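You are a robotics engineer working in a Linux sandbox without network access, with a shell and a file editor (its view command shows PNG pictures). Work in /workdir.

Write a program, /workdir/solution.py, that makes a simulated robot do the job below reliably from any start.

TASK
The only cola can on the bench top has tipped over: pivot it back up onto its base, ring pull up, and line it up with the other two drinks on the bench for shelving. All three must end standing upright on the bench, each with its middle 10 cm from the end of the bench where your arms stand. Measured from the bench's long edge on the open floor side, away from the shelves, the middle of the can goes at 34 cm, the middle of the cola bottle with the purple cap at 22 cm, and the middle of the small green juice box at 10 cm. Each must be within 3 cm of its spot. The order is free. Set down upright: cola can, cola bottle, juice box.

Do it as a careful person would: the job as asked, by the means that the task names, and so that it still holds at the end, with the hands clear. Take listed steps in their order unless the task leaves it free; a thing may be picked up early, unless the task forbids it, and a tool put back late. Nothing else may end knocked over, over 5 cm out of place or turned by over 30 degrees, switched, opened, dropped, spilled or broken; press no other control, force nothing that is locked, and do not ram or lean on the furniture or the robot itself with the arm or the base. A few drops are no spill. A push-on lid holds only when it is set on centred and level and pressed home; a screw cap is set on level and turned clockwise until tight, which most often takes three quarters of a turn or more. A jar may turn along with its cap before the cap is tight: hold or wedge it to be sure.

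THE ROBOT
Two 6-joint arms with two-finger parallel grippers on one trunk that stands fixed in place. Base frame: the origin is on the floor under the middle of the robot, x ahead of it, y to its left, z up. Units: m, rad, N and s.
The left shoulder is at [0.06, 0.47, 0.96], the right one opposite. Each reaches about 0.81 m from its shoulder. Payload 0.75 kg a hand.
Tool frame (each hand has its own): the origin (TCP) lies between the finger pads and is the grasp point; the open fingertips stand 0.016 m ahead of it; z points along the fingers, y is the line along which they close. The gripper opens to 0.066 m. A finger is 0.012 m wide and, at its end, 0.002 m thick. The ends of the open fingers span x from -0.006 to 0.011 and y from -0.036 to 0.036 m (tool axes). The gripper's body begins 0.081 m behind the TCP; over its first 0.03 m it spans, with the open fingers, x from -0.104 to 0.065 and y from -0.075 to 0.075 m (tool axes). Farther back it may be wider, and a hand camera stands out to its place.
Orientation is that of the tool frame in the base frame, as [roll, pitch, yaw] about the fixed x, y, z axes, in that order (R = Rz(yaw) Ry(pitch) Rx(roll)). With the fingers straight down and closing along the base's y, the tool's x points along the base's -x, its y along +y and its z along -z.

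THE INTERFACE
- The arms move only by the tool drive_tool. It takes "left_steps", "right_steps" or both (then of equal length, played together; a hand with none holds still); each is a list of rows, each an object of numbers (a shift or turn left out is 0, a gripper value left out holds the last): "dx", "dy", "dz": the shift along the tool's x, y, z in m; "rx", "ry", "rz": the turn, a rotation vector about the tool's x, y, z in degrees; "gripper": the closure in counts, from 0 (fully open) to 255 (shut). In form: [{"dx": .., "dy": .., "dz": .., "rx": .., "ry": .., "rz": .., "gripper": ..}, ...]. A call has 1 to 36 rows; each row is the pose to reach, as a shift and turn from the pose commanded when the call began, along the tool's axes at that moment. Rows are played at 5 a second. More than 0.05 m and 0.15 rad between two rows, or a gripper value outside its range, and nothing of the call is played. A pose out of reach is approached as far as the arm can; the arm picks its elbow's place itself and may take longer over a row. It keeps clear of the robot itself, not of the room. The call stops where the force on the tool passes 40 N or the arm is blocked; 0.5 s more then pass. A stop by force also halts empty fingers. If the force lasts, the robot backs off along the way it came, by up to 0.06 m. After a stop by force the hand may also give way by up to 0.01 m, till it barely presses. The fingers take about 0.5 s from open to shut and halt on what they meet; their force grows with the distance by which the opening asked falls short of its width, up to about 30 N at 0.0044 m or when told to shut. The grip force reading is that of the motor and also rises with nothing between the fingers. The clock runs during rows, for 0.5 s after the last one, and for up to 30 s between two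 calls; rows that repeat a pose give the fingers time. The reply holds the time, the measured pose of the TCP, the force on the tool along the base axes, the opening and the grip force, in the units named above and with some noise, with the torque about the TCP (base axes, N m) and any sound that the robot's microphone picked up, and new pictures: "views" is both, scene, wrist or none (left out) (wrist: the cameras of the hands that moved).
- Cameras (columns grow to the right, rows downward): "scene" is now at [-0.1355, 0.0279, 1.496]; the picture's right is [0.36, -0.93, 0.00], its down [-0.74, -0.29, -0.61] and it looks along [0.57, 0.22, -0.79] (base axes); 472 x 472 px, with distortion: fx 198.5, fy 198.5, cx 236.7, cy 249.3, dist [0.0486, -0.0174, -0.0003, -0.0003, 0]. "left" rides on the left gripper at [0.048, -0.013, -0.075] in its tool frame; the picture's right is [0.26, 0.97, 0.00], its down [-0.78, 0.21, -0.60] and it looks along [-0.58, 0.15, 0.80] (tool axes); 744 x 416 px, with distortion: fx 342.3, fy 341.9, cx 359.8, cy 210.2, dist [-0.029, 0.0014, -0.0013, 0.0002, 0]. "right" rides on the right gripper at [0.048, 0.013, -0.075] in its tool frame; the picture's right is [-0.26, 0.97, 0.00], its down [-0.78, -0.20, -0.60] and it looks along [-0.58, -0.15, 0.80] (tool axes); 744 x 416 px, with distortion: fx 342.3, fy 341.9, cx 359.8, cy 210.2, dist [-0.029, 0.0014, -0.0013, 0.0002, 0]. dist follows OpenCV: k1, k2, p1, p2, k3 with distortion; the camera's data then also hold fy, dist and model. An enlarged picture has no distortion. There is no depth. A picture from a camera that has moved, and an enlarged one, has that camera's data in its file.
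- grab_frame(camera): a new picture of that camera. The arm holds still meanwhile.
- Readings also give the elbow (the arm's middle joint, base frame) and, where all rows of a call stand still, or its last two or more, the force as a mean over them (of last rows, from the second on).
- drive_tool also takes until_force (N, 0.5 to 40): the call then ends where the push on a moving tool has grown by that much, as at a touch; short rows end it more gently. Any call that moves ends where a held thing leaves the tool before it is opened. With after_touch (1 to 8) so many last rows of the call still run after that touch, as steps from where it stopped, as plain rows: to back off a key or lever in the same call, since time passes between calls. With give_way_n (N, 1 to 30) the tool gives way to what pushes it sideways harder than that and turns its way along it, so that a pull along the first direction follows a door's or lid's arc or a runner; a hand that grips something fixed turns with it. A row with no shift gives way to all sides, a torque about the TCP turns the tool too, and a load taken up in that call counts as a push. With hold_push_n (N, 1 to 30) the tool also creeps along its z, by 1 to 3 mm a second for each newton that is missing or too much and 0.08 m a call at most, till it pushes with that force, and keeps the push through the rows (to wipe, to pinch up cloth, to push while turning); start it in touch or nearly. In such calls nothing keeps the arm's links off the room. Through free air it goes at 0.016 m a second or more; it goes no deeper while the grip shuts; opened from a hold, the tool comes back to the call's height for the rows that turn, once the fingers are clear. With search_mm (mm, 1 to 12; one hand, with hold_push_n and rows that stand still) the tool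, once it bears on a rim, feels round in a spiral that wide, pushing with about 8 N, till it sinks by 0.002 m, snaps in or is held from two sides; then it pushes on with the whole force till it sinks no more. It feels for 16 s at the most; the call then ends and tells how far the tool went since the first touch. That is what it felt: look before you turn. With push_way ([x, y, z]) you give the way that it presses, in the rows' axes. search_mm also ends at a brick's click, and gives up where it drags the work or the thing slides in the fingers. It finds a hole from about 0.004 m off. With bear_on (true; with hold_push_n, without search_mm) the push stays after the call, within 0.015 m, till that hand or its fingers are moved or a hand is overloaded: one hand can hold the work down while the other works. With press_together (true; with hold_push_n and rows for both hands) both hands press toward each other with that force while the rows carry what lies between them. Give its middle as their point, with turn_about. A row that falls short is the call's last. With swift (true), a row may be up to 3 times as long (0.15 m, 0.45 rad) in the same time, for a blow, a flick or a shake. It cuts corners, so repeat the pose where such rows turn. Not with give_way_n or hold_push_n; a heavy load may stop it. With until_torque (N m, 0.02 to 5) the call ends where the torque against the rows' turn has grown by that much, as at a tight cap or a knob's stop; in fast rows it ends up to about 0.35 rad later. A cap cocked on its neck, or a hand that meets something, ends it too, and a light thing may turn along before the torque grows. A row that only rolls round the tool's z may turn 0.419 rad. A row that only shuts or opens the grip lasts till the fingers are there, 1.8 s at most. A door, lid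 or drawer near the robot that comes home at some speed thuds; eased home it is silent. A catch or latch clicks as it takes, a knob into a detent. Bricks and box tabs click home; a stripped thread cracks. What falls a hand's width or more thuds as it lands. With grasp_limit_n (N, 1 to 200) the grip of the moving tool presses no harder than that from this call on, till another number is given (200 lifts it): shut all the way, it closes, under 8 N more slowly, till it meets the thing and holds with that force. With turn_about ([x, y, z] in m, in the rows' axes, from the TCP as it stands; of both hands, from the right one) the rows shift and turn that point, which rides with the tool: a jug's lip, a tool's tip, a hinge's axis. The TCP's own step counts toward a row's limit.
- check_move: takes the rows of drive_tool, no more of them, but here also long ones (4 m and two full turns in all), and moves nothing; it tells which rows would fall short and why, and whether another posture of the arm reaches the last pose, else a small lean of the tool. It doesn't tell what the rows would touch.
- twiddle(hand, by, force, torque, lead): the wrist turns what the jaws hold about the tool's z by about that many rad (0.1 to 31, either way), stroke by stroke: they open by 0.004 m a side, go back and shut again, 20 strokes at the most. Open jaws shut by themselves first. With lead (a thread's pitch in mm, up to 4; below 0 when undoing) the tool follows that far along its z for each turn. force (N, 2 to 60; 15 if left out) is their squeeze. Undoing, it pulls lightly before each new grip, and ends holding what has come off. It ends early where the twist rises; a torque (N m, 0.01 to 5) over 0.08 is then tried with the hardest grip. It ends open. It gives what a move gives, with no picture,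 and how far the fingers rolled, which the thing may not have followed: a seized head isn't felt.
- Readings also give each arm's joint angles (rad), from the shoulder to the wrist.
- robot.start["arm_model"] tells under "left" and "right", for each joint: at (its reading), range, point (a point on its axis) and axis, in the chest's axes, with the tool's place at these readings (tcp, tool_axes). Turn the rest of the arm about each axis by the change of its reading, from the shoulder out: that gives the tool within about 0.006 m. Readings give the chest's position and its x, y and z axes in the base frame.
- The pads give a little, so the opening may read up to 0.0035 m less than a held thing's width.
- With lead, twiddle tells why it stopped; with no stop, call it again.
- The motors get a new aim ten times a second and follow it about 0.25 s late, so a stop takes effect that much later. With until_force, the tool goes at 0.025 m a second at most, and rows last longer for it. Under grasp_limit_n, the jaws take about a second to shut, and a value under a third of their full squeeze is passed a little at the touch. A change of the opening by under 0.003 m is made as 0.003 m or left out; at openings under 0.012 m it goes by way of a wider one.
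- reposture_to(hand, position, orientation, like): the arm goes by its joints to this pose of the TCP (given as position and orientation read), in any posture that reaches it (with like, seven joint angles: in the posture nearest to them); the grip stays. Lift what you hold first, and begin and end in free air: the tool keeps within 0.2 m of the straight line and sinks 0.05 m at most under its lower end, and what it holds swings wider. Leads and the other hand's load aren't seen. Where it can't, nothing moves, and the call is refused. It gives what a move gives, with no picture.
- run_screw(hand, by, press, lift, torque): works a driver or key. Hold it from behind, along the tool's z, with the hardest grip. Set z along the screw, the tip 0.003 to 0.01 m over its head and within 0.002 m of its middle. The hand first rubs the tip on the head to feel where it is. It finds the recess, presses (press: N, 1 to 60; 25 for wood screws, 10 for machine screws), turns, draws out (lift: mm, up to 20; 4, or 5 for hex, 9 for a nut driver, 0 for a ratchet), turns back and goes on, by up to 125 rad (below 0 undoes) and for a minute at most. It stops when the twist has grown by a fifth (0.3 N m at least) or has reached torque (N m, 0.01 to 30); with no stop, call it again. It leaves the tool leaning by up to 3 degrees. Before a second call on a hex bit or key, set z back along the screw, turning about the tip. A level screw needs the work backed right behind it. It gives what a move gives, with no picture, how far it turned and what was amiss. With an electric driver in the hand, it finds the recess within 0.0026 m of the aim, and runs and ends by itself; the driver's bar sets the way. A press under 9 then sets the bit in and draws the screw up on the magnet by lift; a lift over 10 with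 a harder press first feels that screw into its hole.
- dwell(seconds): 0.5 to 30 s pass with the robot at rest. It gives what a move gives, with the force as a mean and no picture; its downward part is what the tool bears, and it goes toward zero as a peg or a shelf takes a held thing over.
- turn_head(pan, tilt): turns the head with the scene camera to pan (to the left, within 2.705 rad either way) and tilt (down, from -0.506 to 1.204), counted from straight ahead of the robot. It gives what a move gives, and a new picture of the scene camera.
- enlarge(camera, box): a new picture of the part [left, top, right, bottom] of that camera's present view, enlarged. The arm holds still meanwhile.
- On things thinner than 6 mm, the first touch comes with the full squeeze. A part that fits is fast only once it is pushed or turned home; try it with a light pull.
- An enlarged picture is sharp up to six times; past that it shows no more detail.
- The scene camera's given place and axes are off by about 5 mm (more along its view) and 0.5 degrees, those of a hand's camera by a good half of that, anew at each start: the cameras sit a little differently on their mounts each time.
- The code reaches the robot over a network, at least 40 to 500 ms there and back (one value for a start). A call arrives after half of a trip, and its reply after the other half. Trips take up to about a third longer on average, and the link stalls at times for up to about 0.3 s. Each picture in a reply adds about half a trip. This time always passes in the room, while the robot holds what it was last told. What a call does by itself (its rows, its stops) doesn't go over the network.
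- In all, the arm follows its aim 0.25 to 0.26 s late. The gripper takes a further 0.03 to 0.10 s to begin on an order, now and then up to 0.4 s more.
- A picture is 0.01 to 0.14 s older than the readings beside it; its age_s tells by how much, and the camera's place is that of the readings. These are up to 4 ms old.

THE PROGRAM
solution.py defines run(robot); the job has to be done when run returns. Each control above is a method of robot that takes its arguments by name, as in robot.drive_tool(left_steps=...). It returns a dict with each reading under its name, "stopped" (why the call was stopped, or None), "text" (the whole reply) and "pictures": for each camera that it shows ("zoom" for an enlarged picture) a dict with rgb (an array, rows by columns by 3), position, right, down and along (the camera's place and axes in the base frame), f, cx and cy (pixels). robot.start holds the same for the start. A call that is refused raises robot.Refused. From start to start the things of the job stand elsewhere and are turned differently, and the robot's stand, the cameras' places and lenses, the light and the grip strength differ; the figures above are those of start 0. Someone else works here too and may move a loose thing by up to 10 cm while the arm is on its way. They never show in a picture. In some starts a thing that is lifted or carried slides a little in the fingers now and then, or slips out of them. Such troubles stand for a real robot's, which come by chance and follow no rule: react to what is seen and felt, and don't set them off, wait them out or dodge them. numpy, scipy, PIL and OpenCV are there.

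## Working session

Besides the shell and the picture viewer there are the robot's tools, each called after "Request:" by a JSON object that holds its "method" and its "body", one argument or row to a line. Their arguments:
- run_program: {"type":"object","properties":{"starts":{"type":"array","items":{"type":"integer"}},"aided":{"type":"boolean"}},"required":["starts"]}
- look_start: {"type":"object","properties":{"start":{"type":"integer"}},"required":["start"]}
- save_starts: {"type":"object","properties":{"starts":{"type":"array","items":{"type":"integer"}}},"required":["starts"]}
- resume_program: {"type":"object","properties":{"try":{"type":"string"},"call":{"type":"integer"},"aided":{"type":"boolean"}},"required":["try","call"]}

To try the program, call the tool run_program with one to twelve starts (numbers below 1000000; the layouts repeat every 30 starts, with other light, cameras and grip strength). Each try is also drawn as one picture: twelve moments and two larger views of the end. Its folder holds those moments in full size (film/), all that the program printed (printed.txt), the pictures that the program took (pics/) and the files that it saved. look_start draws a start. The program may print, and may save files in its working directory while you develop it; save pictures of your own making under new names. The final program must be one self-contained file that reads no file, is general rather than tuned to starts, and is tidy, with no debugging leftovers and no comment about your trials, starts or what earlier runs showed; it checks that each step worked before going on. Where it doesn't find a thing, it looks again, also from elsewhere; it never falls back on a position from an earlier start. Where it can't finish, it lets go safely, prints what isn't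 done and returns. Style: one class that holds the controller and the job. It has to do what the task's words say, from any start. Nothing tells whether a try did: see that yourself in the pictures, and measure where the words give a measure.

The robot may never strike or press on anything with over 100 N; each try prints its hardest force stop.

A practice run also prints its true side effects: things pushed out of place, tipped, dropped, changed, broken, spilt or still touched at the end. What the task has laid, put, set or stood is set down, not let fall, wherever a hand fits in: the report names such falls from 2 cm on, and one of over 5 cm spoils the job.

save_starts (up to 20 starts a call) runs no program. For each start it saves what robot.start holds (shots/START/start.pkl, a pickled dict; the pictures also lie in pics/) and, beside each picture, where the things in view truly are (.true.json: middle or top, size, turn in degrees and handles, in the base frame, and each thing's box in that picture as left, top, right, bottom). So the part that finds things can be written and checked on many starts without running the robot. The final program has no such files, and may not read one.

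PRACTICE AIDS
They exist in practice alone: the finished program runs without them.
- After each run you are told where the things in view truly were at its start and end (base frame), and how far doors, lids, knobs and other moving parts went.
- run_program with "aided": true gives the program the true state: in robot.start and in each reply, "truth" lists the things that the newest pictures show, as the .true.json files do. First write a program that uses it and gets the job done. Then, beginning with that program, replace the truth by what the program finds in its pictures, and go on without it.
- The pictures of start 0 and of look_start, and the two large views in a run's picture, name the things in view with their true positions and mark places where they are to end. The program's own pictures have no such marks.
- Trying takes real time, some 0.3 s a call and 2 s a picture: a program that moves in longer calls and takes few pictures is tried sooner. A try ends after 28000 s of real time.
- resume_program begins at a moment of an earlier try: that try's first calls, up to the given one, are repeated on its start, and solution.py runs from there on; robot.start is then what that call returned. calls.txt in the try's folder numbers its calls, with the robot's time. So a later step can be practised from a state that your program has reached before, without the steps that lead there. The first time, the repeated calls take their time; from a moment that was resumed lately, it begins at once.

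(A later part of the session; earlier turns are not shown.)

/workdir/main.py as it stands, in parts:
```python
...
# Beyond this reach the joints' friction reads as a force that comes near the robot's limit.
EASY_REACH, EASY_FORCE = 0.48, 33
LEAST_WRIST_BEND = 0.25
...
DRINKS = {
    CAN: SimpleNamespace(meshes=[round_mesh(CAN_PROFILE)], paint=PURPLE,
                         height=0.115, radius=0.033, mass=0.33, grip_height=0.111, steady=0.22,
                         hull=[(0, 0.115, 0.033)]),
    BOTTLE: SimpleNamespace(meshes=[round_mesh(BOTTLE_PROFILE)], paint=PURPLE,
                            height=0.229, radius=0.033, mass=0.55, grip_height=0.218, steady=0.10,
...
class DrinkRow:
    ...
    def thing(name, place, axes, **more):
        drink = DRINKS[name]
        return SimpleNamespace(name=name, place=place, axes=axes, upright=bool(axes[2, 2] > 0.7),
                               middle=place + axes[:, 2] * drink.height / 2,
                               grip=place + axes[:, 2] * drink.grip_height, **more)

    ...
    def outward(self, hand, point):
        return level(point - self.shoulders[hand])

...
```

```bash
cd /workdir && sed -n 330,680p main.py
```

```text
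    def match_colour(self, view, name, place, axes, reach):
        """Slides the drink's coloured patch over the picture.

        Returns the best shift in pixels, its score and the share of the patch that has the colour.
        """
        drink = DRINKS[name]
        canvas = self.render(view, drink.meshes, place, axes)
        x, y, width, height = cv2.boundingRect(canvas)
        patch = TINT[canvas[y:y + height, x:x + width]]
        if not patch.any():
            return np.zeros(2), 0.0, 0.0
        gain = (view["masks"][drink.paint] - np.float32(0.3)) * ~view["hidden"]
        window = np.pad(gain, reach)[y:y + height + 2 * reach, x:x + width + 2 * reach]
        _, score, _, where = cv2.minMaxLoc(cv2.matchTemplate(window, patch, cv2.TM_CCORR))
        return np.array(where, float) - reach, score, score / patch.sum() + 0.3

    # ---------------------------------------------------------------- finding things

    @staticmethod
    def resting_poses(name):
        """Axes, and the height of the base's middle, for the ways a drink can rest on the bench."""
        headings = [turn(UP * angle) for angle in np.radians(np.arange(0, 360, 15))]
        tipped = turn([0, np.pi / 2, 0])
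        if name != BOX:
            return [(np.eye(3), 0.0)] + [(h @ tipped, DRINKS[name].radius) for h in headings]
        _, half_length, half_width, _ = CARTON_PROFILE[1]
        return ([(h, 0.0) for h in headings[:12]] + [(h @ tipped, half_length) for h in headings]
                + [(h @ tipped @ turn(UP * np.pi / 2), half_width) for h in headings])

    @staticmethod
    def thing(name, place, axes, **more):
        drink = DRINKS[name]
        return SimpleNamespace(name=name, place=place, axes=axes, upright=bool(axes[2, 2] > 0.7),
                               middle=place + axes[:, 2] * drink.height / 2,
                               grip=place + axes[:, 2] * drink.grip_height, **more)

    def fit_resting(self, view, name, pixel, tries):
        """The resting pose of a drink that best explains the coloured patch round a pixel."""
        drink = DRINKS[name]
        anchor = UP * drink.height / 2
        guesses = []
        for axes, height in self.resting_poses(name):
            middle = self.at_height(view, pixel, BENCH_Z + height + (axes @ anchor)[2])
            scale = view["f"] / np.linalg.norm(middle - view["position"])
            shift, score, _ = self.match_colour(view, name, middle - axes @ anchor, axes, int(anchor[2] * scale))
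            place = self.at_height(view, pixel + shift, middle[2]) - axes @ anchor
            guesses.append(self.thing(name, place, axes, score=score, scale=scale))
        guesses.sort(key=lambda guess: -guess.score)
        fits = []
        for guess in guesses[:tries] + [guess for guess in guesses[tries:] if guess.upright][:tries]:
            widths = np.maximum(guess.scale * np.geomspace(0.005, 0.0008, 12), 1.2)
            place, axes, support = self.fit_edges(view, drink.meshes, guess.place, guess.axes, anchor,
                                                  [0.02, 0.02, 0.006, 1e-4, 1e-4, 0.3], widths)
            _, _, cover = self.match_colour(view, name, place, axes, 0)
            middle = self.at_height(view, self.project(view, place + axes @ anchor), guess.middle[2])
            fits.append(self.thing(name, middle - axes @ anchor, axes, cover=cover, support=support))
        return max(fits, key=self.merit)

    @staticmethod
    def merit(fit):
        return fit.support * np.sqrt(max(fit.cover, 0))

    def sightings(self, view, name):
        """The places on the bench where a wide picture may show a drink, the likeliest first."""
        mask = (view["masks"][DRINKS[name].paint] > 0.8) & ~view["hidden"]
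        mask = cv2.morphologyEx(mask.astype(np.uint8), cv2.MORPH_CLOSE, np.ones((5, 5)))
        _, _, stats, centres = cv2.connectedComponentsWithStats(mask)
        blobs = [blob for blob in 1 + np.argsort(-stats[1:, 4]) if stats[blob, 4] > 40][:5]
        fits = [self.fit_resting(view, name, centres[blob], 3) for blob in blobs]
        return sorted((fit for fit in fits if fit.cover > 0.35 and self.bench_margin(fit.middle) > -0.03),
                      key=self.merit, reverse=True)

    def without(self, view, things):
        for thing in things:
            view["hidden"] |= self.outline(view, DRINKS[thing.name].meshes, thing.place, thing.axes)
        return view

    def find_drink(self, overview, name):
        """Checks the sightings of a drink in enlarged pictures. Returns the first that holds, or None."""
        for rough in self.sightings(self.without(overview, self.things.values()), name)[:3]:
            view = self.without(self.zoom(rough.middle, 0.06 + DRINKS[name].height / 2), self.things.values())
            fit = self.fit_resting(view, name, self.project(view, rough.middle), 8)
            self.note('find', name, rough=rough, fit=fit, view=view)  #D
            if self.merit(fit) > 0.42:
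                return fit
        return None

    def fit_near(self, view, thing, reach, play=0.05):
        """Finds a drink in a hand's picture, within reach (m) of its expected place and play (rad) of its lean."""
        drink = DRINKS[thing.name]
        depth = max((thing.grip - view["position"]) @ view["along"], 0.05)
        shift, _, _ = self.match_colour(view, thing.name, thing.place, thing.axes, int(reach * view["f"] / depth))
        moved = (view["right"] * shift[0] + view["down"] * shift[1]) * depth / view["f"]
        widths = np.maximum(view["f"] / depth * np.geomspace(0.004, 0.0004, 16), 1.5)
        fits = [self.fit_edges(view, drink.meshes, thing.place + offset, thing.axes, UP * drink.grip_height,
                               [0.01, 0.01, 0.01, play, play, 0.12], widths)
                for offset in (moved, 0 * moved, moved + 0.008 * view["along"], moved - 0.008 * view["along"])]
        place, axes, support = max(fits, key=lambda fit: fit[2])
        _, _, cover = self.match_colour(view, thing.name, place, axes, 0)
        return self.thing(thing.name, place, axes, cover=cover, support=support)

    def fit_fingers(self, view, position, axes):
        """How far the open fingers lie from where the camera's data put them, in tool axes."""
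        tips = self.project(view, [position + axes @ mesh[0][-1, 0] for mesh in OPEN_FINGERS])
        hidden = np.ones(view["blue"].shape, np.uint8)
        for u, v in tips:
            cv2.circle(hidden, (int(u), int(v)), int(0.22 * view["f"]), 0, -1)
        fits = [self.fit_edges(dict(view, hidden=hidden > 0), OPEN_FINGERS, position + axes[:, 0] * offset, axes,
                               np.zeros(3), [0.01] * 3 + [1e-4] * 3, np.geomspace(14, 1.5, 12))
                for offset in (-0.005, 0.0, 0.005)]
        place, _, support = max(fits, key=lambda fit: fit[2])
        return axes.T @ (place - position), support

    def find_edge(self, view, inward, span, offsets):
        """The straight line where the pale bench top begins: contrast, inward normal and offset."""
        lines = []
        for angle in np.radians(np.arange(-12, 12, 0.25)):
            normal = turn(UP * angle) @ inward
            points = offsets[:, None, None] * normal + span[:, None] * np.cross(UP, normal) + UP * BENCH_Z
            pale = cv2.remap(view["blue"], self.project(view, points).astype(np.float32), None,
                             cv2.INTER_LINEAR, borderMode=cv2.BORDER_REPLICATE)
            rise = (pale[2:] - pale[:-2]).mean(1)
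            lines.append((rise.max(), normal, offsets[1 + rise.argmax()]))
        return max(lines, key=lambda line: line[0])

    def find_bench(self, view):
        """The bench's near end and its edge on the floor side, or None."""
        contrasts, normals, offsets = map(np.array, zip(
            self.find_edge(view, [1, 0, 0], np.linspace(0.0, 0.45, 90), np.arange(0.15, 0.55, 0.002)),
            self.find_edge(view, [0, 1, 0], np.linspace(-0.8, -0.35, 90), np.arange(-0.35, 0.15, 0.002))))
        self.note('bench', contrasts, normals[:, :2].ravel(), offsets * 1e3)  #D
        if contrasts.min() < 0.1 or abs(normals[0] @ normals[1]) > 0.07:
            return None
        return SimpleNamespace(normals=normals, offsets=offsets)

    def from_edges(self, points):
        """Distances from the bench's near end and from its edge on the floor side."""
        return points @ self.bench.normals.T - self.bench.offsets

    def on_bench(self, distances):
        return np.r_[np.linalg.solve(self.bench.normals[:, :2], self.bench.offsets + distances), BENCH_Z]

    def bench_margin(self, point):
        ahead, across = self.from_edges(point)
        return min(ahead, across, WORK_DEPTH - ahead, BENCH_WIDTH - across)

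    def survey(self):
        """Finds the bench and the drinks anew: with the head turned several ways, then from the hands."""
        self.things = {}
        for pan, tilt in HEAD_POSES:
            self.scene = self.call("turn_head", pan=pan, tilt=tilt)["pictures"]["scene"]
            overview = self.zoom(WORK_MIDDLE, WORK_RADIUS)
            self.bench = self.find_bench(overview) or self.bench
            for name in self.unseen():
                if self.bench and (thing := self.find_drink(overview, name)):
                    self.things[name] = thing
            if not self.unseen():
                return
        for hand in PARKING if self.bench else ():
            view = self.without(self.hand_view(hand), self.things.values())
            for name in self.unseen():
                for thing in self.sightings(view, name)[:1]:
                    if self.merit(thing) > 0.42:
                        self.things[name] = thing

    def unseen(self):
        return [name for name in (BOX, BOTTLE, CAN) if name not in self.things]

    def check_unmoved(self, names):
        """Raises where the scene camera shows bare bench in place of one of these drinks."""
        view = self.zoom(WORK_MIDDLE, WORK_RADIUS)
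        for name in names:
            thing = self.things[name]
            view["hidden"] = (view["blue"] < 0.3) & (view["masks"][DRINKS[name].paint] < 0.5)
            cover = self.match_colour(view, name, thing.place, thing.axes, 0)[2]
            shift, _, best = self.match_colour(view, name, thing.place, thing.axes, int(0.04 * view["f"]))
            self.note('unmoved', name, cover, shift, best)  #D
            if cover < 0.15 or (best > cover + 0.2 and np.linalg.norm(shift) > 0.015 * view["f"]):
                raise RuntimeError(f"the {name} is no longer where it was")

    # ---------------------------------------------------------------- the arms

    def call(self, control, **arguments):
        try:
            reply = getattr(self.robot, control)(**arguments)
        except self.robot.Refused as refusal:
            raise RuntimeError(f"{control} was refused: {refusal}") from refusal
        if "left_position" in reply:
            self.reading = reply
        return reply

    def pose(self, hand):
        return (np.array(self.reading[hand + "_position"]),
                Rotation.from_euler("xyz", self.reading[hand + "_orientation"]).as_matrix())

    def opening(self, hand):
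        return self.reading[hand + "_opening"]

    def joints(self, hand):
        return np.array(self.reading[hand + "_joint angles"])[JOINTS]

    def forward(self, hand, joints):
        """The tool's pose and the Jacobian at these joint angles."""
        arm = self.arms[hand]
        turned, shift = np.eye(3), self.chest
        axles, places = [], []
        for index, angle in zip(JOINTS, joints):
            axle, point = np.array(arm["axis"][index]), np.array(arm["point"][index])
            axles.append(turned @ axle)
            places.append(shift + turned @ point)
            turned = turned @ turn(axle * (angle - arm["at"][index]))
            shift = places[-1] - turned @ point
        position = shift + turned @ arm["tcp"]
        return position, turned @ np.transpose(arm["tool_axes"]), np.c_[np.cross(axles, position - places), axles].T

    def inverse(self, hand, position, axes, joints):
        """Joint angles for a pose, near the given ones, and whether they reach it."""
        low, high = np.array(self.arms[hand]["range"])[JOINTS].T
        for _ in range(12):
            at, turned, jacobian = self.forward(hand, joints)
            error = np.r_[position - at, turn_vector(axes @ turned.T)]
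            if np.abs(error).max() < 2e-4:
                return joints, True
            step = np.linalg.solve(jacobian.T @ jacobian + 1e-4 * np.eye(6), jacobian.T @ error)
            joints = np.clip(joints + step * min(1, 0.3 / np.abs(step).max()), low + 0.05, high - 0.05)
        return joints, False

    @staticmethod
    def between(poses, step, angle):
        """The poses along a path, without its first, at most step (m) and angle (rad) apart."""
        for (start, start_axes), (end, end_axes) in zip(poses, poses[1:]):
            twist = turn_vector(end_axes @ start_axes.T)
            count = int(np.ceil(max(np.linalg.norm(end - start) / step, np.linalg.norm(twist) / angle, 1)))
            for share in np.arange(1, count + 1) / count:
                yield start + share * (end - start), turn(share * twist) @ start_axes

    def outward(self, hand, point):
        return level(point - self.shoulders[hand])

    def wrist_reach(self, hand, position, axes):
        return np.linalg.norm(self.outward(hand, position - WRIST_LENGTH * axes[:, 2]))

    def aims(self, hand, path, speed, load):
        """The poses to command for a path, beginning with the present one.

        The joints trail their aim by their friction, so each is led by that much along its way.
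        """
        joints = self.inverse(hand, *self.pose(hand), self.joints(hand))[0]
        aims = [joints + self.lead[hand]]
        for pose in self.between([self.pose(hand), *path], speed / ROW_RATE, 0.08):
            before, joints = joints, self.inverse(hand, *pose, joints)[0]
            least = -FRICTION_LEAD
            least[SHOULDER] = (FRICTION_LEAD[SHOULDER] - LEAD_PER_KILO * load
                               - LEAD_PER_METRE * self.wrist_reach(hand, *pose))
            self.lead[hand] = np.clip(self.lead[hand] + 3 * (joints - before), least, FRICTION_LEAD)
            aims.append(joints + self.lead[hand])
        return [self.forward(hand, aim)[:2] for aim in aims]

    def drive(self, hand, path, speed, load=0.0):
        """Moves the tool through a list of poses. Returns by how much it misses the last place."""
        aims = self.aims(hand, path, speed, load)
        aims = [aims[0], *self.between(aims, 0.04, 0.12)]
        for first in range(0, len(aims) - 1, MAX_ROWS):
            origin, origin_axes = aims[first]
            rows = []
            for position, axes in aims[first + 1:first + 1 + MAX_ROWS]:
                row = np.r_[origin_axes.T @ (position - origin), np.degrees(turn_vector(origin_axes.T @ axes))]
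                rows.append(dict(zip(("dx", "dy", "dz", "rx", "ry", "rz"), row.tolist())))
            if stopped := self.call("drive_tool", **{hand + "_steps": rows})["stopped"]:
                self.lead[hand] = np.zeros(6)
                raise RuntimeError(f"the {hand} arm {stopped}")
        miss = self.pose(hand)[0] - path[-1][0]
        self.note('drive', hand, self.pose(hand)[0] * 1e3, 'miss', miss * 1e3, np.degrees(turn_vector(self.pose(hand)[1] @ path[-1][1].T)), 'F', self.reading[hand + '_contact_force'], self.reading[hand + "_opening"] * 1e3, "el", self.joints(hand)[2], "rows", len(aims) - 1)  #D
        if np.linalg.norm(miss) > 0.035:
            raise RuntimeError(f"the {hand} hand did not get to its place")
        return miss

    def settle(self, hand, position, axes, slack):
        """Moves the tool to a pose and corrects till it is within the slack along the tool's axes."""
        for _ in range(5):
            if (np.abs(self.drive(hand, [(position, axes)], 0.06) @ axes) < slack).all():
                return

    def grip(self, hand, closure, force):
        self.call("drive_tool", **{hand + "_steps": [{"gripper": closure}] * 2}, grasp_limit_n=force)
        self.note('grip', hand, closure, self.pose(hand)[0] * 1e3, self.reading[hand + '_opening'] * 1e3, self.reading[hand + '_finger_force'], self.reading['stopped'], peek=True)  #D

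    # ---------------------------------------------------------------- planning

    @staticmethod
    def parked(hand):
        x, y, heading = PARKING[hand]
        return np.array([x, y, TRAVEL_Z]), hand_axes(heading, 0.3)

    def hover(self, hand, position, axes):
        """A pose above all drinks, near a given one. To be within reach, it leans outward and draws back."""
        outward = self.outward(hand, position)
        more = max(TRAVEL_LEAN - lean_of(-axes[:, 2]), 0)
        axes = turn(more * np.cross(unit(outward), UP)) @ axes
        beyond = max(self.wrist_reach(hand, position, axes) - TRAVEL_REACH, 0)
        return level(position) - beyond * unit(outward) + UP * TRAVEL_Z, axes

    def way_home(self, hand, position, axes):
        return [self.hover(hand, position, axes), self.parked(hand)]

    @staticmethod
    def station(thing, axes, back, up):
        """The tool's pose that far behind and above the one where it grips a thing."""
        ahead = unit(np.cross(axes[:, 1], UP))
        return thing.grip - axes @ GRIPS[thing.name, thing.upright].pad - back * ahead + up * UP, axes

    def rolling_up(self, thing):
        """The poses of a lying or leaning drink as it rolls up over the rim of its base."""
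        corners = DRINKS[thing.name].meshes[0][0].reshape(-1, 3)
        lean = lean_of(thing.axes[:, 2])
        steps = 1 + int(lean / 0.09)
        rise = turn(unit(np.cross(thing.axes[:, 2], UP)) * lean / steps)
        poses = [thing]
        for _ in range(steps):
            points = thing.place + corners @ thing.axes.T
            rim = points[np.argmin((points @ rise.T)[:, 2])]
            thing = self.thing(thing.name, rim + rise @ (thing.place - rim), rise @ thing.axes)
            poses.append(thing)
        return poses

    def routes(self, thing, goal):
        """Courses of a drink from where it stands to a goal: straight, and bent to either side."""
        shift = level(goal - thing.place)
        side = np.cross(UP, unit(shift))
        yield 0, [thing, self.thing(thing.name, thing.place + shift, thing.axes)]
        for aside in (0.04, -0.04, 0.09, -0.09, 0.14, -0.14):
            places = thing.place + np.array([0 * side, aside * side, aside * side + shift, shift])
            if min(map(self.bench_margin, places[1:3])) > 0.05:
                yield abs(aside), [self.thing(thing.name, place, thing.axes) for place in places]

    @staticmethod
    def following(course, position, axes):
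        """The path of a hand that goes along with a drink's grip point, without turning."""
        return [(position + pose.grip - course[0].grip, axes) for pose in course]

    def room(self, points, but):
        """The least distance of some points from the shelves and from all drinks but one."""
        least = BENCH_WIDTH + SHELF_GAP - self.from_edges(points)[:, 1].max()
        for thing in self.things.values():
            if thing.name != but:
                x, y, z = ((points - thing.place) @ thing.axes).T
                for low, high, radius in DRINKS[thing.name].hull:
                    beside, beyond = np.hypot(x, y) - radius, np.maximum(low - z, z - high)
                    least = min(least, np.hypot(np.maximum(beside, 0), np.maximum(beyond, 0)).min())
        return least
```

```bash
cd /workdir && sed -n 680,1000p main.py; cat build.py; cat dev.py
```

```text
        return least

    def room_along(self, points, path, but):
        poses = [path[0], *self.between(path, 0.02, 0.2)]
        return self.room(np.concatenate([place + points @ axes.T for place, axes in poses]), but)

    def reaches(self, hand, path, reach):
        """Whether the arm can follow a path without stretching out or straightening its wrist."""
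        wrists = np.array([position - WRIST_LENGTH * axes[:, 2] for position, axes in path])
        if np.linalg.norm(wrists - self.shoulders[hand], axis=1).max() > reach:
            return False
        joints = self.joints(hand)
        for position, axes in self.between([self.pose(hand), *path], 0.06, 0.2):
            joints, reached = self.inverse(hand, position, axes, joints)
            if not reached or joints[WRIST] < LEAST_WRIST_BEND:
                return False
        return True

    def holds(self, course):
        """The ways to take a drink for a course: how awkward each is, the hand and its axes."""
        thing = course[0]
        leans = GRIPS[thing.name, thing.upright].leans
        for hand in PARKING:
            easiest = bearing(self.outward(hand, (thing.grip + course[-1].grip) / 2))
            if not thing.upright:
                headings = [bearing(-thing.axes[:, 2])]
            elif thing.name == BOX:
                headings = bearing(thing.axes[:, 0]) + np.arange(4) * np.pi / 2
            else:
                headings = easiest + np.arange(-5, 6) * 0.22
            stretch = np.linalg.norm(self.outward(hand, thing.grip))
            for heading, lean in product(headings, leans):
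                axes, askew = hand_axes(heading, lean), np.arccos(np.cos(heading - easiest))
                overreach = max(self.wrist_reach(hand, thing.grip, axes) - EASY_REACH, 0)
                yield askew + abs(lean - leans[0]) + 3 * stretch + 25 * overreach, hand, axes

    def plan(self, thing, goal, room, reach):
        """The easiest way to stand a lying drink up, or to carry an upright one to a goal, or None."""
        if (thing.name, thing.upright) not in GRIPS:
            return None
        drink, grip = DRINKS[thing.name], GRIPS[thing.name, thing.upright]
        body = round_mesh([(z, drink.radius, CLEAR) for z in np.linspace(0, drink.hull[0][1], 4)], 12)[0]
        options = []
        for detour, course in self.routes(thing, goal) if thing.upright else [(0, self.rolling_up(thing))]:
            swept = [(pose.place, pose.axes) for pose in course]
            if (self.room_along(body.reshape(-1, 3), swept, thing.name) >= room
                    and self.bench_margin(course[-1].place) > drink.radius):
                options += [(10 * detour + effort, hand, axes, course) for effort, hand, axes in self.holds(course)]
        for _, hand, axes, course in sorted(options, key=lambda option: option[0]):
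            path = [self.station(thing, axes, back, up) for back, up in grip.stations]
            path = [self.hover(hand, *path[0]), *path, *self.following(course, *path[-1])]
            path += [(path[-1][0] + UP * RISE, axes), *self.way_home(hand, *path[-1])]
            if self.room_along(HAND_POINTS, path[:-1], thing.name) >= room and self.reaches(hand, path, reach):
                return SimpleNamespace(thing=thing, hand=hand, axes=axes, grip=grip, hover=path[0], course=course)
        return None

    def spot(self, name):
        return self.on_bench(SPOTS[name])

    def off_spot(self, thing):
        return not thing.upright or np.linalg.norm(level(thing.middle - self.spot(thing.name))) > SPOT_TOLERANCE

    def misplaced(self):
        """The drinks in sight that don't stand on their spots, those that keep giving trouble last."""
        names = sorted(SPOTS, key=lambda name: self.failures[name] // 3)
        return [self.things[name] for name in names if name in self.things and self.off_spot(self.things[name])]

    def plans(self):
        """Plans for the next step, the best first, with None for each one that can't be made."""
        for margins, thing in product(MARGINS, self.misplaced()):
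            yield self.plan(thing, self.spot(thing.name), *margins)
        for thing in sorted(self.things.values(), key=lambda thing: not self.off_spot(thing)):
            if thing.upright:
                yield self.sidestep(thing)

    def sidestep(self, thing):
        """A plan that takes a drink to a free place from which the job can go on, or None."""
        places = [self.on_bench(at) for at in product((0.08, 0.18, 0.28), (0.07, 0.18, 0.29, 0.4, 0.51))]
        misplaced = [other.name for other in self.misplaced()]
        for place in sorted(places, key=lambda place: np.linalg.norm(place - thing.place))[:8]:
            if plan := self.plan(thing, place, *MARGINS[-1]):
                self.things[thing.name] = self.thing(thing.name, place, thing.axes)
                helps = any(self.plan(self.things[name], self.spot(name), *MARGINS[1]) for name in misplaced)
                self.things[thing.name] = thing
                if helps:
                    return plan
        return None

    # ---------------------------------------------------------------- handling

    @staticmethod
    def squared(axes, thing):
        """The hand's axes, turned as little as will make the jaws close squarely on a thing."""
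        closing = axes[:, 1] @ thing.axes * (1 - UP)
        if thing.name == BOX:
            closing *= np.abs(closing) == np.abs(closing).max()
        return turn(np.cross(axes[:, 1], thing.axes @ unit(closing))) @ axes

    def look_closely(self, hand, thing, reach):
        view = self.hand_view(hand)
        seen = self.fit_near(view, thing, reach)
        self.note('near', hand, (seen.grip - thing.grip) * 1e3, np.degrees(turn_vector(seen.axes @ thing.axes.T)), 'tool', (seen.grip - self.pose(hand)[0]) @ self.pose(hand)[1] * 1e3, 'mount', self.mounts[hand][0] * 1e3, self.mounts[hand][1], fit=seen, view=view)  #D
        if seen.support < 0.4 or np.linalg.norm(seen.grip - thing.grip) > 1.5 * reach:
            raise RuntimeError(f"the {hand} hand's camera doesn't show the {thing.name} where it was")
        return seen

    def take(self, plan):
        """Brings the open hand round a drink, station by station by its camera, and grips it."""
        hand, thing, axes, grip = plan.hand, plan.thing, plan.axes, plan.grip
        self.drive(hand, [plan.hover], 0.15)
        self.check_unmoved(self.things)
        reach, slack = 0.035, 0.01
        for back, up in grip.stations + grip.stations[-1:] * 4:
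            self.settle(hand, *self.station(thing, axes, back, up), slack)
            self.check_unmoved(name for name in self.things if name != thing.name)
            thing = self.look_closely(hand, thing, reach)
            axes = self.squared(axes, thing)
            reach, slack = 0.012, 0.7 * np.array(grip.slack)
            position, now = self.pose(hand)
            if (np.abs((thing.grip - position) @ now - grip.pad) < grip.slack).all():
                break
        else:
            raise RuntimeError(f"the {hand} hand did not get round the {thing.name}")
        self.close_on(plan)
        return self.new_hold(plan, thing)

    def close_on(self, plan):
        """Shuts the hand. Fingertips that land on the standing can's shoulder are eased up to its rim."""
        hand, (narrowest, widest) = plan.hand, plan.grip.widths
        self.grip(hand, 255, plan.grip.force)
        for _ in range(4 if plan.thing.name == CAN and plan.thing.upright else 0):
            if self.opening(hand) > widest:
                self.rise(hand, self.opening(hand) - widest + 0.001, 0.007)
        if not narrowest < self.opening(hand) <= widest:
            raise RuntimeError(f"the {hand} hand has no good hold on the {plan.thing.name}")

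    def new_hold(self, plan, thing):
        """What is known of a drink that has just been gripped, while it still rests on the bench.

        seat is its grip point in the tool frame, and standing the height of that point when it stands.
        The hand truly points a little off its reading: tare turns what its camera sees back by that much.
        """
        hold = SimpleNamespace(hand=plan.hand, thing=thing, seat=np.array(plan.grip.pad), tare=np.eye(3),
                               standing=(thing.grip + plan.course[-1].grip - plan.thing.grip)[2],
                               width=self.opening(plan.hand))
        thing = self.look_in_hand(hold)
        hold.tare = turn(np.cross(thing.axes[:, 2], plan.thing.axes[:, 2]))
        hold.thing = self.turned(thing, hold.tare)
        hold.first_seat = hold.seat
        return hold

    def holding(self, hold):
        return self.opening(hold.hand) > hold.width - 0.006

    def turned(self, thing, rotation):
        return self.thing(thing.name, thing.grip + rotation @ (thing.place - thing.grip), rotation @ thing.axes)

    def look_in_hand(self, hold):
        """Finds the held drink anew. It has come along with the hand, but may have slid or swivelled."""
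        view = self.hand_view(hold.hand)
        position, axes = self.pose(hold.hand)
        thing = hold.thing
        thing = self.thing(thing.name, position + axes @ hold.seat + thing.place - thing.grip, thing.axes)
        fits = {swivel: self.fit_near(view, self.turned(thing, turn(axes[:, 1] * swivel) @ hold.tare.T), 0.02, 0.15)
                for swivel in (0, -0.2, 0.2, -0.4, 0.4)}
        seen = fits[max(fits, key=lambda swivel: self.merit(fits[swivel]) - 0.1 * abs(swivel))]
        hold.seat = (seen.grip - position) @ axes
        hold.thing = self.turned(seen, hold.tare)
        self.note('held', hold.hand, 'seat', hold.seat * 1e3, 'lean', np.degrees(hold.thing.axes[:2, 2]), np.degrees(lean_of(hold.thing.axes[:, 2])), 'merits', np.array([self.merit(fit) * 100 for fit in fits.values()]), fit=seen, view=view)  #D
        return hold.thing

    def check_hold(self, hold):
        lean = lean_of(self.look_in_hand(hold).axes[:, 2])
        if not self.holding(hold) or np.linalg.norm(hold.seat - hold.first_seat) > MAX_SLIDE or lean > MAX_LEAN:
            raise RuntimeError(f"the {hold.thing.name} has slid in the {hold.hand} hand")

    def pivot(self, hold, course):
        """Raises a drink's top along an arc. It swivels between the fingertips while its base stays down."""
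        path = self.following(course, *self.pose(hold.hand))
        for first in range(1, len(path), 6):
            try:
                self.drive(hold.hand, path[first:first + 6], 0.04)
            finally:
                misses = [np.linalg.norm(position - self.pose(hold.hand)[0]) for position, _ in path]
                hold.thing = course[np.argmin(misses)]
            self.note('pivot', peek=True)  #D
            if not self.holding(hold):
                raise RuntimeError(f"the {hold.thing.name} has slipped out of the {hold.hand} hand")

    def carry(self, hold, course):
        """Carries a drink just above the bench, so that it can't fall far.

        While it is too far out for the shoulder to lift, the hand bears most of its weight and slides it.
        """
        hand, load, lifted = hold.hand, DRINKS[hold.thing.name].mass, False
        for place, axes in self.between(self.following(course, *self.pose(hand)), STRIDE, 1):
            now, height = self.pose(hand)[0], place[2] + LIFT
            if not lifted and self.wrist_reach(hand, now, axes) > LIFT_REACH - REACH_PER_KILO * load:
                spare = EASY_FORCE - np.linalg.norm(self.reading[hand + "_contact_force"])
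                height = min(now[2] + SKIM * np.clip(spare / 4, -1, 1), height)
            elif not lifted:
                lifted = True
                for _ in range(2):
                    if self.drive(hand, [(level(now) + UP * height, axes)], 0.02, load)[2] > -LIFT / 2:
                        break
                self.check_hold(hold)
            self.drive(hand, [(level(place) + UP * height, axes)], 0.05, load)
            self.check_hold(hold)

    def set_down(self, hold):
        """Lowers the hand till the bench bears what it holds, then eases off."""
        hand = hold.hand
        place, axes = self.pose(hand)
        height = hold.standing - (axes @ hold.seat)[2]
        step, pressed = 0.004, 0.0
        for _ in range(12):
            above = self.pose(hand)[0][2] - height
            if above < -2 * step or pressed > (1.5 if above < step else 4) * step:
                break
            place[2] = height + min(above - step, 0)
            short = self.drive(hand, [(place, axes)], 0.02)[2]
            pressed = pressed + short if short > step / 2 else 0.0
        self.rise(hand, pressed / 4)

    def stand(self, hold):
        """Leaves the held drink flat on its base: while it leans, it is righted half way and set down."""
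        down = False
        for tries_left in reversed(range(6)):
            if not self.holding(hold):
                return
            try:
                thing = self.look_in_hand(hold)
                if tries_left and lean_of(thing.axes[:, 2]) > DRINKS[thing.name].steady:
                    down, course = False, self.rolling_up(thing)
                    self.pivot(hold, course[:len(course) // 2 + 1])
                elif down:
                    return
                self.set_down(hold)
                down = True
            except RuntimeError as trouble:
                print(f"Setting the {hold.thing.name} down again, as {trouble}")

    def rise(self, hand, height, speed=0.05):
        position, axes = self.pose(hand)
        self.drive(hand, [(position + UP * height, axes)], speed)

    def park(self, hand):
        """Takes the hand out of the scene camera's way."""
        if np.linalg.norm(self.pose(hand)[0] - self.parked(hand)[0]) > 0.03:
            self.drive(hand, self.way_home(hand, *self.pose(hand)), 0.15)

    def perform(self, plan):
        """Carries out a plan. Whatever happens, the drink is put down before the hand opens."""
        try:
            hold = self.take(plan)
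            try:
                if plan.thing.upright:
                    self.carry(hold, plan.course)
                else:
                    self.pivot(hold, plan.course)
            except RuntimeError as trouble:  #D
                self.note('ABORT', trouble)  #D
                raise  #D
            finally:
                self.stand(hold)
        finally:
            self.grip(plan.hand, 0, plan.grip.force)
            self.rise(plan.hand, RISE)

    # ---------------------------------------------------------------- the job

    def work(self):
        for steps_left in reversed(range(MAX_STEPS)):
            plan = None
            try:
                for hand in PARKING:
                    self.park(hand)
                self.survey()
                if not steps_left or not self.misplaced() or not (plan := next(filter(None, self.plans()), None)):
                    break
                self.note('PLAN', plan.thing.name, plan.hand, 'heading', bearing(np.cross(plan.axes[:, 1], UP)), 'lean', np.arccos(min(1, -plan.axes[2, 2])), (plan.course[1].grip - plan.thing.grip) * 1e3, (plan.course[-1].grip - plan.thing.grip) * 1e3)  #D
                self.perform(plan)
            except RuntimeError as trouble:
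                print(f"Looking again, as {trouble}")
                self.note('TROUBLE', trouble)  #D
                if plan:
                    self.failures[plan.thing.name] += 1
        self.report()

    def report(self):
        undone = [f"the {name} was not found" for name in self.unseen()]
        undone += [f"the {thing.name} is not {'on its spot' if thing.upright else 'upright'}"
                   for thing in self.misplaced()]
        print(f"Not done: {'; '.join(undone)}." if undone else "Done: all three drinks stand on their spots.")


def run(robot):
    DrinkRow(robot).work()
import sys
src=open('main.py').read()
if sys.argv[1]=='dev': src+=open('dev.py').read()
else: src=''.join(l for l in src.splitlines(True) if not l.rstrip().endswith('#D'))
open('solution.py','w').write(src)


import pickle, time, traceback
np.set_printoptions(precision=1, suppress=True, linewidth=250)
def _truth(rep):
    t = rep.get('truth', [])
    if isinstance(t, dict): t = t['things']
    return {a['name']: a for a in t}
class Dev(DrinkRow):
    def __init__(s, robot):
        super().__init__(robot); s.log = [('start', {}, robot.start)]; s.out = open('out.txt', 'w'); s.fits = []
        s.T = _truth(robot.start); s.aided = bool(s.T)
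    def call(s, control, **a):
        r = super().call(control, **a); s.log.append((control, a, r))
        for n, t in _truth(r).items():
            o = s.T.get(n); s.T[n] = t
            if n in SPOTS and (o is None or np.abs(np.subtract(o['centre'], t['centre'])).max() > 0.0005 or o['tilt'] != t['tilt']):
                print('      TRUE', n, np.array(t['centre']) * 1e3, 'yaw', t['yaw'], 'tilt', t['tilt'], file=s.out)
        if 'sound' in r.get('text', '') or 'heard' in r.get('text', ''):
            print('      SOUND', [l for l in r['text'].splitlines() if 'sound' in l or 'heard' in l], file=s.out)
        return r
    def note(s, *a, rough=None, fit=None, view=None, peek=False):
        a = ['%.2f' % x if isinstance(x, (float, np.floating)) else x for x in a]
        if rough: a += ['rough %.2f %.2f' % (rough.support, rough.cover), rough.upright]
        if fit:
            a += ['fit %.2f %.2f' % (fit.support, fit.cover)]
            if rough: a += [fit.upright, s.from_edges(fit.middle) * 1e3]
            s.fits.append((len(s.log) - 1, a[0], fit.name, fit.place, fit.axes, view['position'], fit.support, fit.cover))
        print(len(s.log) - 1, s.reading['time_s'], *a, file=s.out)
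        if peek and s.aided: s.call('grab_frame', camera='scene')
def run(robot):
    d = Dev(robot)
    try: d.work()
    finally:
        d.out.close(); pickle.dump((d.log, d.fits), open('log.pkl', 'wb'))
```

```bash
cd /workdir && cat t10.py; cat sumr.py; cat ep.sh; ls runs | tail -30
```

```text
exec(open('vt.py').read())
rng=np.random.default_rng(int(sys.argv[2]) if len(sys.argv)>2 else 0); move=int(sys.argv[1])
for s in range(30):
    st=pickle.load(open(f'shots/{s}/start.pkl','rb')); v=make(st); T=layout(s)
    v.reading=dict(st)
    for h in PARKING:
        j=v.joints(h)
        for p,R in v.between([v.pose(h),v.parked(h)],.03,.1): j,ok=v.inverse(h,p,R,j)
        v.reading[h+'_position']=p; v.reading[h+'_orientation']=Rotation.from_matrix(R).as_euler('xyz'); v.reading[h+'_joint angles']=np.insert(j,2,0)
    v.bench=SimpleNamespace(normals=np.eye(3)[:2],offsets=np.array(T['restocking bench']['top'][:2])-[.88,.36])
    v.things={n:true_thing(T,n) for n in SPOTS}
    out=[]; t0=time.time(); when=rng.integers(0,4) if move==1 else 0 if move else -1
    for k in range(10):
        if k==when:
            for _ in range(100):
                n=list(SPOTS)[rng.integers(3)] if move<3 else CAN; t=v.things[n]; d=turn(UP*rng.uniform(0,6.3))[:,0]*rng.uniform(.04,.1); R=turn(UP*rng.uniform(-1,1)*(.5 if move<4 else 3.1))@t.axes
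                m=t.middle+d
                if v.bench_margin(m)>(.03 if t.upright else .05) and all(np.linalg.norm(level(o.middle-m))>(.08 if t.upright and o.upright else .11) for o in v.things.values() if o is not t): break
            v.things[n]=v.thing(n,m-R[:,2]*DRINKS[n].height/2,R); out.append(f'<{n[-3:]} {(v.from_edges(m)*100).round()} {bearing(-R[:,2]):.1f}>')
        if not v.misplaced(): break
        p=next(filter(None,v.plans()),None)
        if p is None: out.append('STUCK'); break
        t=p.thing
        out.append('%s %s h%.1f l%.1f%s'%(t.name[-3:] if t.upright else 'piv',p.hand[0],bearing(np.cross(p.axes[:,1],UP)),np.arccos(min(1,-p.axes[2,2])),' b%.0f'%(np.linalg.norm(p.course[1].place-t.place)*100) if len(p.course)==4 else ''))
        v.things[t.name]=p.course[-1]
    print(s,' | '.join(out),'%.1fs'%(time.time()-t0))
import sys,glob,re,pickle,numpy as np,json
np.set_printoptions(precision=0,suppress=True,linewidth=200)
for run in sorted(sum((glob.glob(f'runs/{a}_start*') for a in sys.argv[1:]),[])):
    out=open(run+'/out.txt').read().splitlines()
    plans=[re.sub(r'cola |juice |eft|ight|eading |ean ','',' '.join(l.split()[3:10])) for l in out if ' PLAN ' in l]
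    print(run[5:],out[-1].split()[1],'s |','; '.join(plans))
    print('    seen',[l[l.rindex('['):] for l in out[-3:] if '[' in l])
    for l in out:
        if 'TROUBLE' in l: print('    ',l[:130])
# ep.sh RUN a b
grep -v "unmoved\|find\|bench" runs/$1/out.txt | awk -v a=$2 -v b=$3 '{ if ($1 ~ /^[0-9]+$/) n=$1; if (n>=a && n<=b) print }' | sed 's/merits.*//; s/] \[[^]]*\] F/] F/; s/mount.*] //' | cut -c1-140
017_start7
018_start11
018_start13
018_start14
018_start15
018_start5
018_start6
019_start13
020_start13
021_start6
022_start13
022_start17
022_start18
022_start20
022_start22
022_start24
022_start25
022_start28
022_start29
022_start32
022_start37
022_start6
023_start22
023_start37
023_start45
023_start49
023_start52
023_start62
023_start67
023_start97
```

```bash
cd /workdir && cp main.py old/main_024pre.py && python - <<'E'
s=open('main.py').read()
s=s.replace("""            stretch = np.linalg.norm(self.outward(hand, thing.grip))
""","""            stretch = np.linalg.norm(self.outward(hand, thing.grip))
""")
s=s.replace("+ 25 * overreach, hand, axes","+ 45 * overreach * DRINKS[thing.name].mass, hand, axes")
s=s.replace("EASY_REACH, EASY_FORCE = 0.48, 33","EASY_REACH, EASY_FORCE = 0.51, 33")
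open('main.py','w').write(s)
E
python t10.py 0 > v/new.txt; sed -i 's/EASY_REACH, EASY_FORCE = 0.51, 33/EASY_REACH, EASY_FORCE = 0.91, 33/' main.py; python t10.py 0 > v/old.txt;  sed -i 's/EASY_REACH, EASY_FORCE = 0.91, 33/EASY_REACH, EASY_FORCE = 0.51, 33/' main.py; diff <(sed 's/ [0-9.]*s$//' v/old.txt) <(sed 's/ [0-9.]*s$//' v/new.txt); cat v/old.txt
```

```text
8c8
< 7 piv l h-0.8 l0.0 | can l h-0.5 l0.3 | tle l h-0.2 l1.4 | box r h0.6 l0.6
---
> 7 piv l h-0.8 l0.0 | can l h-0.5 l0.3 | tle l h-0.2 l1.4 | box r h0.6 l0.7
0 piv l h-0.8 l0.0 | can l h-0.5 l0.3 | box r h0.6 l0.5 | tle l h-0.5 l1.4 0.2s
1 piv l h-0.8 l0.0 | can l h-0.5 l0.3 | box r h1.0 l0.6 | tle l h-0.2 l1.2 0.2s
2 piv l h-0.8 l0.0 | can l h-0.5 l0.3 | box r h1.0 l0.5 | tle l h-0.2 l1.4 0.5s
3 piv l h-0.8 l0.0 | can l h-0.5 l0.3 | box r h0.7 l0.6 | tle l h-0.7 l0.9 0.1s
4 piv l h-0.8 l0.0 | can l h-0.4 l0.3 | box r h0.8 l0.7 | tle l h-0.6 l0.9 0.1s
5 piv l h-0.8 l0.0 | can l h-0.5 l0.3 | box r h0.2 l0.7 | tle l h-0.7 l0.9 0.1s
6 piv l h-0.8 l0.0 | can l h-0.5 l0.3 | box r h1.3 l0.5 | tle l h-0.2 l1.2 0.2s
7 piv l h-0.8 l0.0 | can l h-0.5 l0.3 | tle l h-0.2 l1.4 | box r h0.6 l0.6 2.2s
8 piv l h-0.8 l0.0 | can l h-0.6 l0.3 | box r h0.8 l0.5 | tle l h-0.6 l1.4 0.2s
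9 piv l h-0.8 l0.3 | can l h-0.5 l0.5 | box r h1.6 l0.7 | tle l h-0.7 l0.9 0.1s
10 piv l h-0.8 l0.0 | can l h-0.4 l0.3 | box r h0.7 l0.7 | tle l h-0.6 l0.9 0.1s
11 piv l h-0.8 l0.0 | can l h-0.5 l0.3 | box r h0.4 l0.8 | tle l h-0.7 l0.9 0.1s
12 piv l h-0.8 l0.0 | can l h-0.6 l0.3 | box r h-0.1 l0.5 | tle l h-0.3 l1.2 0.2s
13 piv l h-0.8 l0.0 | can l h-0.5 l0.3 | box r h0.2 l0.5 | tle l h-0.7 l0.9 0.1s
14 piv l h-0.8 l0.0 | can l h-0.5 l0.3 | box r h0.2 l0.8 | tle l h-0.2 l1.2 0.2s
15 piv l h-0.8 l0.0 | can l h-0.6 l0.3 | box r h0.1 l0.5 | tle l h-0.6 l1.4 0.2s
16 piv l h-0.8 l0.0 | can l h-0.4 l0.3 | box r h0.0 l1.2 | tle l h-0.6 l0.9 0.2s
17 piv l h-0.8 l0.0 | can l h-0.5 l0.3 | box r h0.9 l0.6 | tle l h-0.6 l0.9 0.1s
18 piv l h-0.8 l0.0 | can l h-0.5 l0.3 | box r h1.4 l0.6 | tle l h-0.7 l0.9 0.1s
19 piv l h-0.8 l0.0 | can l h-0.6 l0.3 | box r h1.0 l0.6 | tle l h-0.3 l1.4 0.5s
20 piv l h-0.8 l0.0 | can l h-0.5 l0.3 | box r h0.9 l0.5 | tle l h-0.7 l0.9 0.1s
21 piv l h-0.8 l0.0 | can l h-0.5 l0.3 | box r h1.4 l0.8 | tle l h-0.7 l0.9 0.1s
22 piv l h-0.8 l0.2 | can l h-0.5 l0.3 | box r h-0.0 l0.6 | tle l h-0.2 l1.4 0.5s
23 piv l h-0.8 l0.2 | can l h-0.5 l0.5 | box r h1.3 l0.5 | tle l h-0.7 l0.9 0.1s
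24 piv l h-0.8 l0.0 | can l h-0.4 l0.3 | box r h0.9 l0.7 | tle l h-0.6 l0.9 0.1s
25 piv l h-0.8 l0.0 | can l h-0.5 l0.3 | box r h0.8 l0.5 | tle l h-0.7 l0.9 0.1s
26 piv l h-0.8 l0.0 | can l h-0.5 l0.3 | box r h1.6 l0.5 | tle l h-0.5 l1.4 0.2s
27 piv l h-0.8 l0.0 | can l h-0.5 l0.3 | box r h1.2 l0.5 | tle l h-0.7 l0.9 0.1s
28 piv l h-0.8 l0.0 | can l h-0.6 l0.3 | box r h0.5 l0.5 | tle l h-0.4 l1.1 0.2s
29 piv l h-0.8 l0.0 | can l h-0.5 l0.3 | box r h1.2 l0.5 | tle l h-0.7 l0.9 0.1s
```

```bash
cd /workdir && python build.py dev && python -c "import solution"
```

```text
(no output)
```

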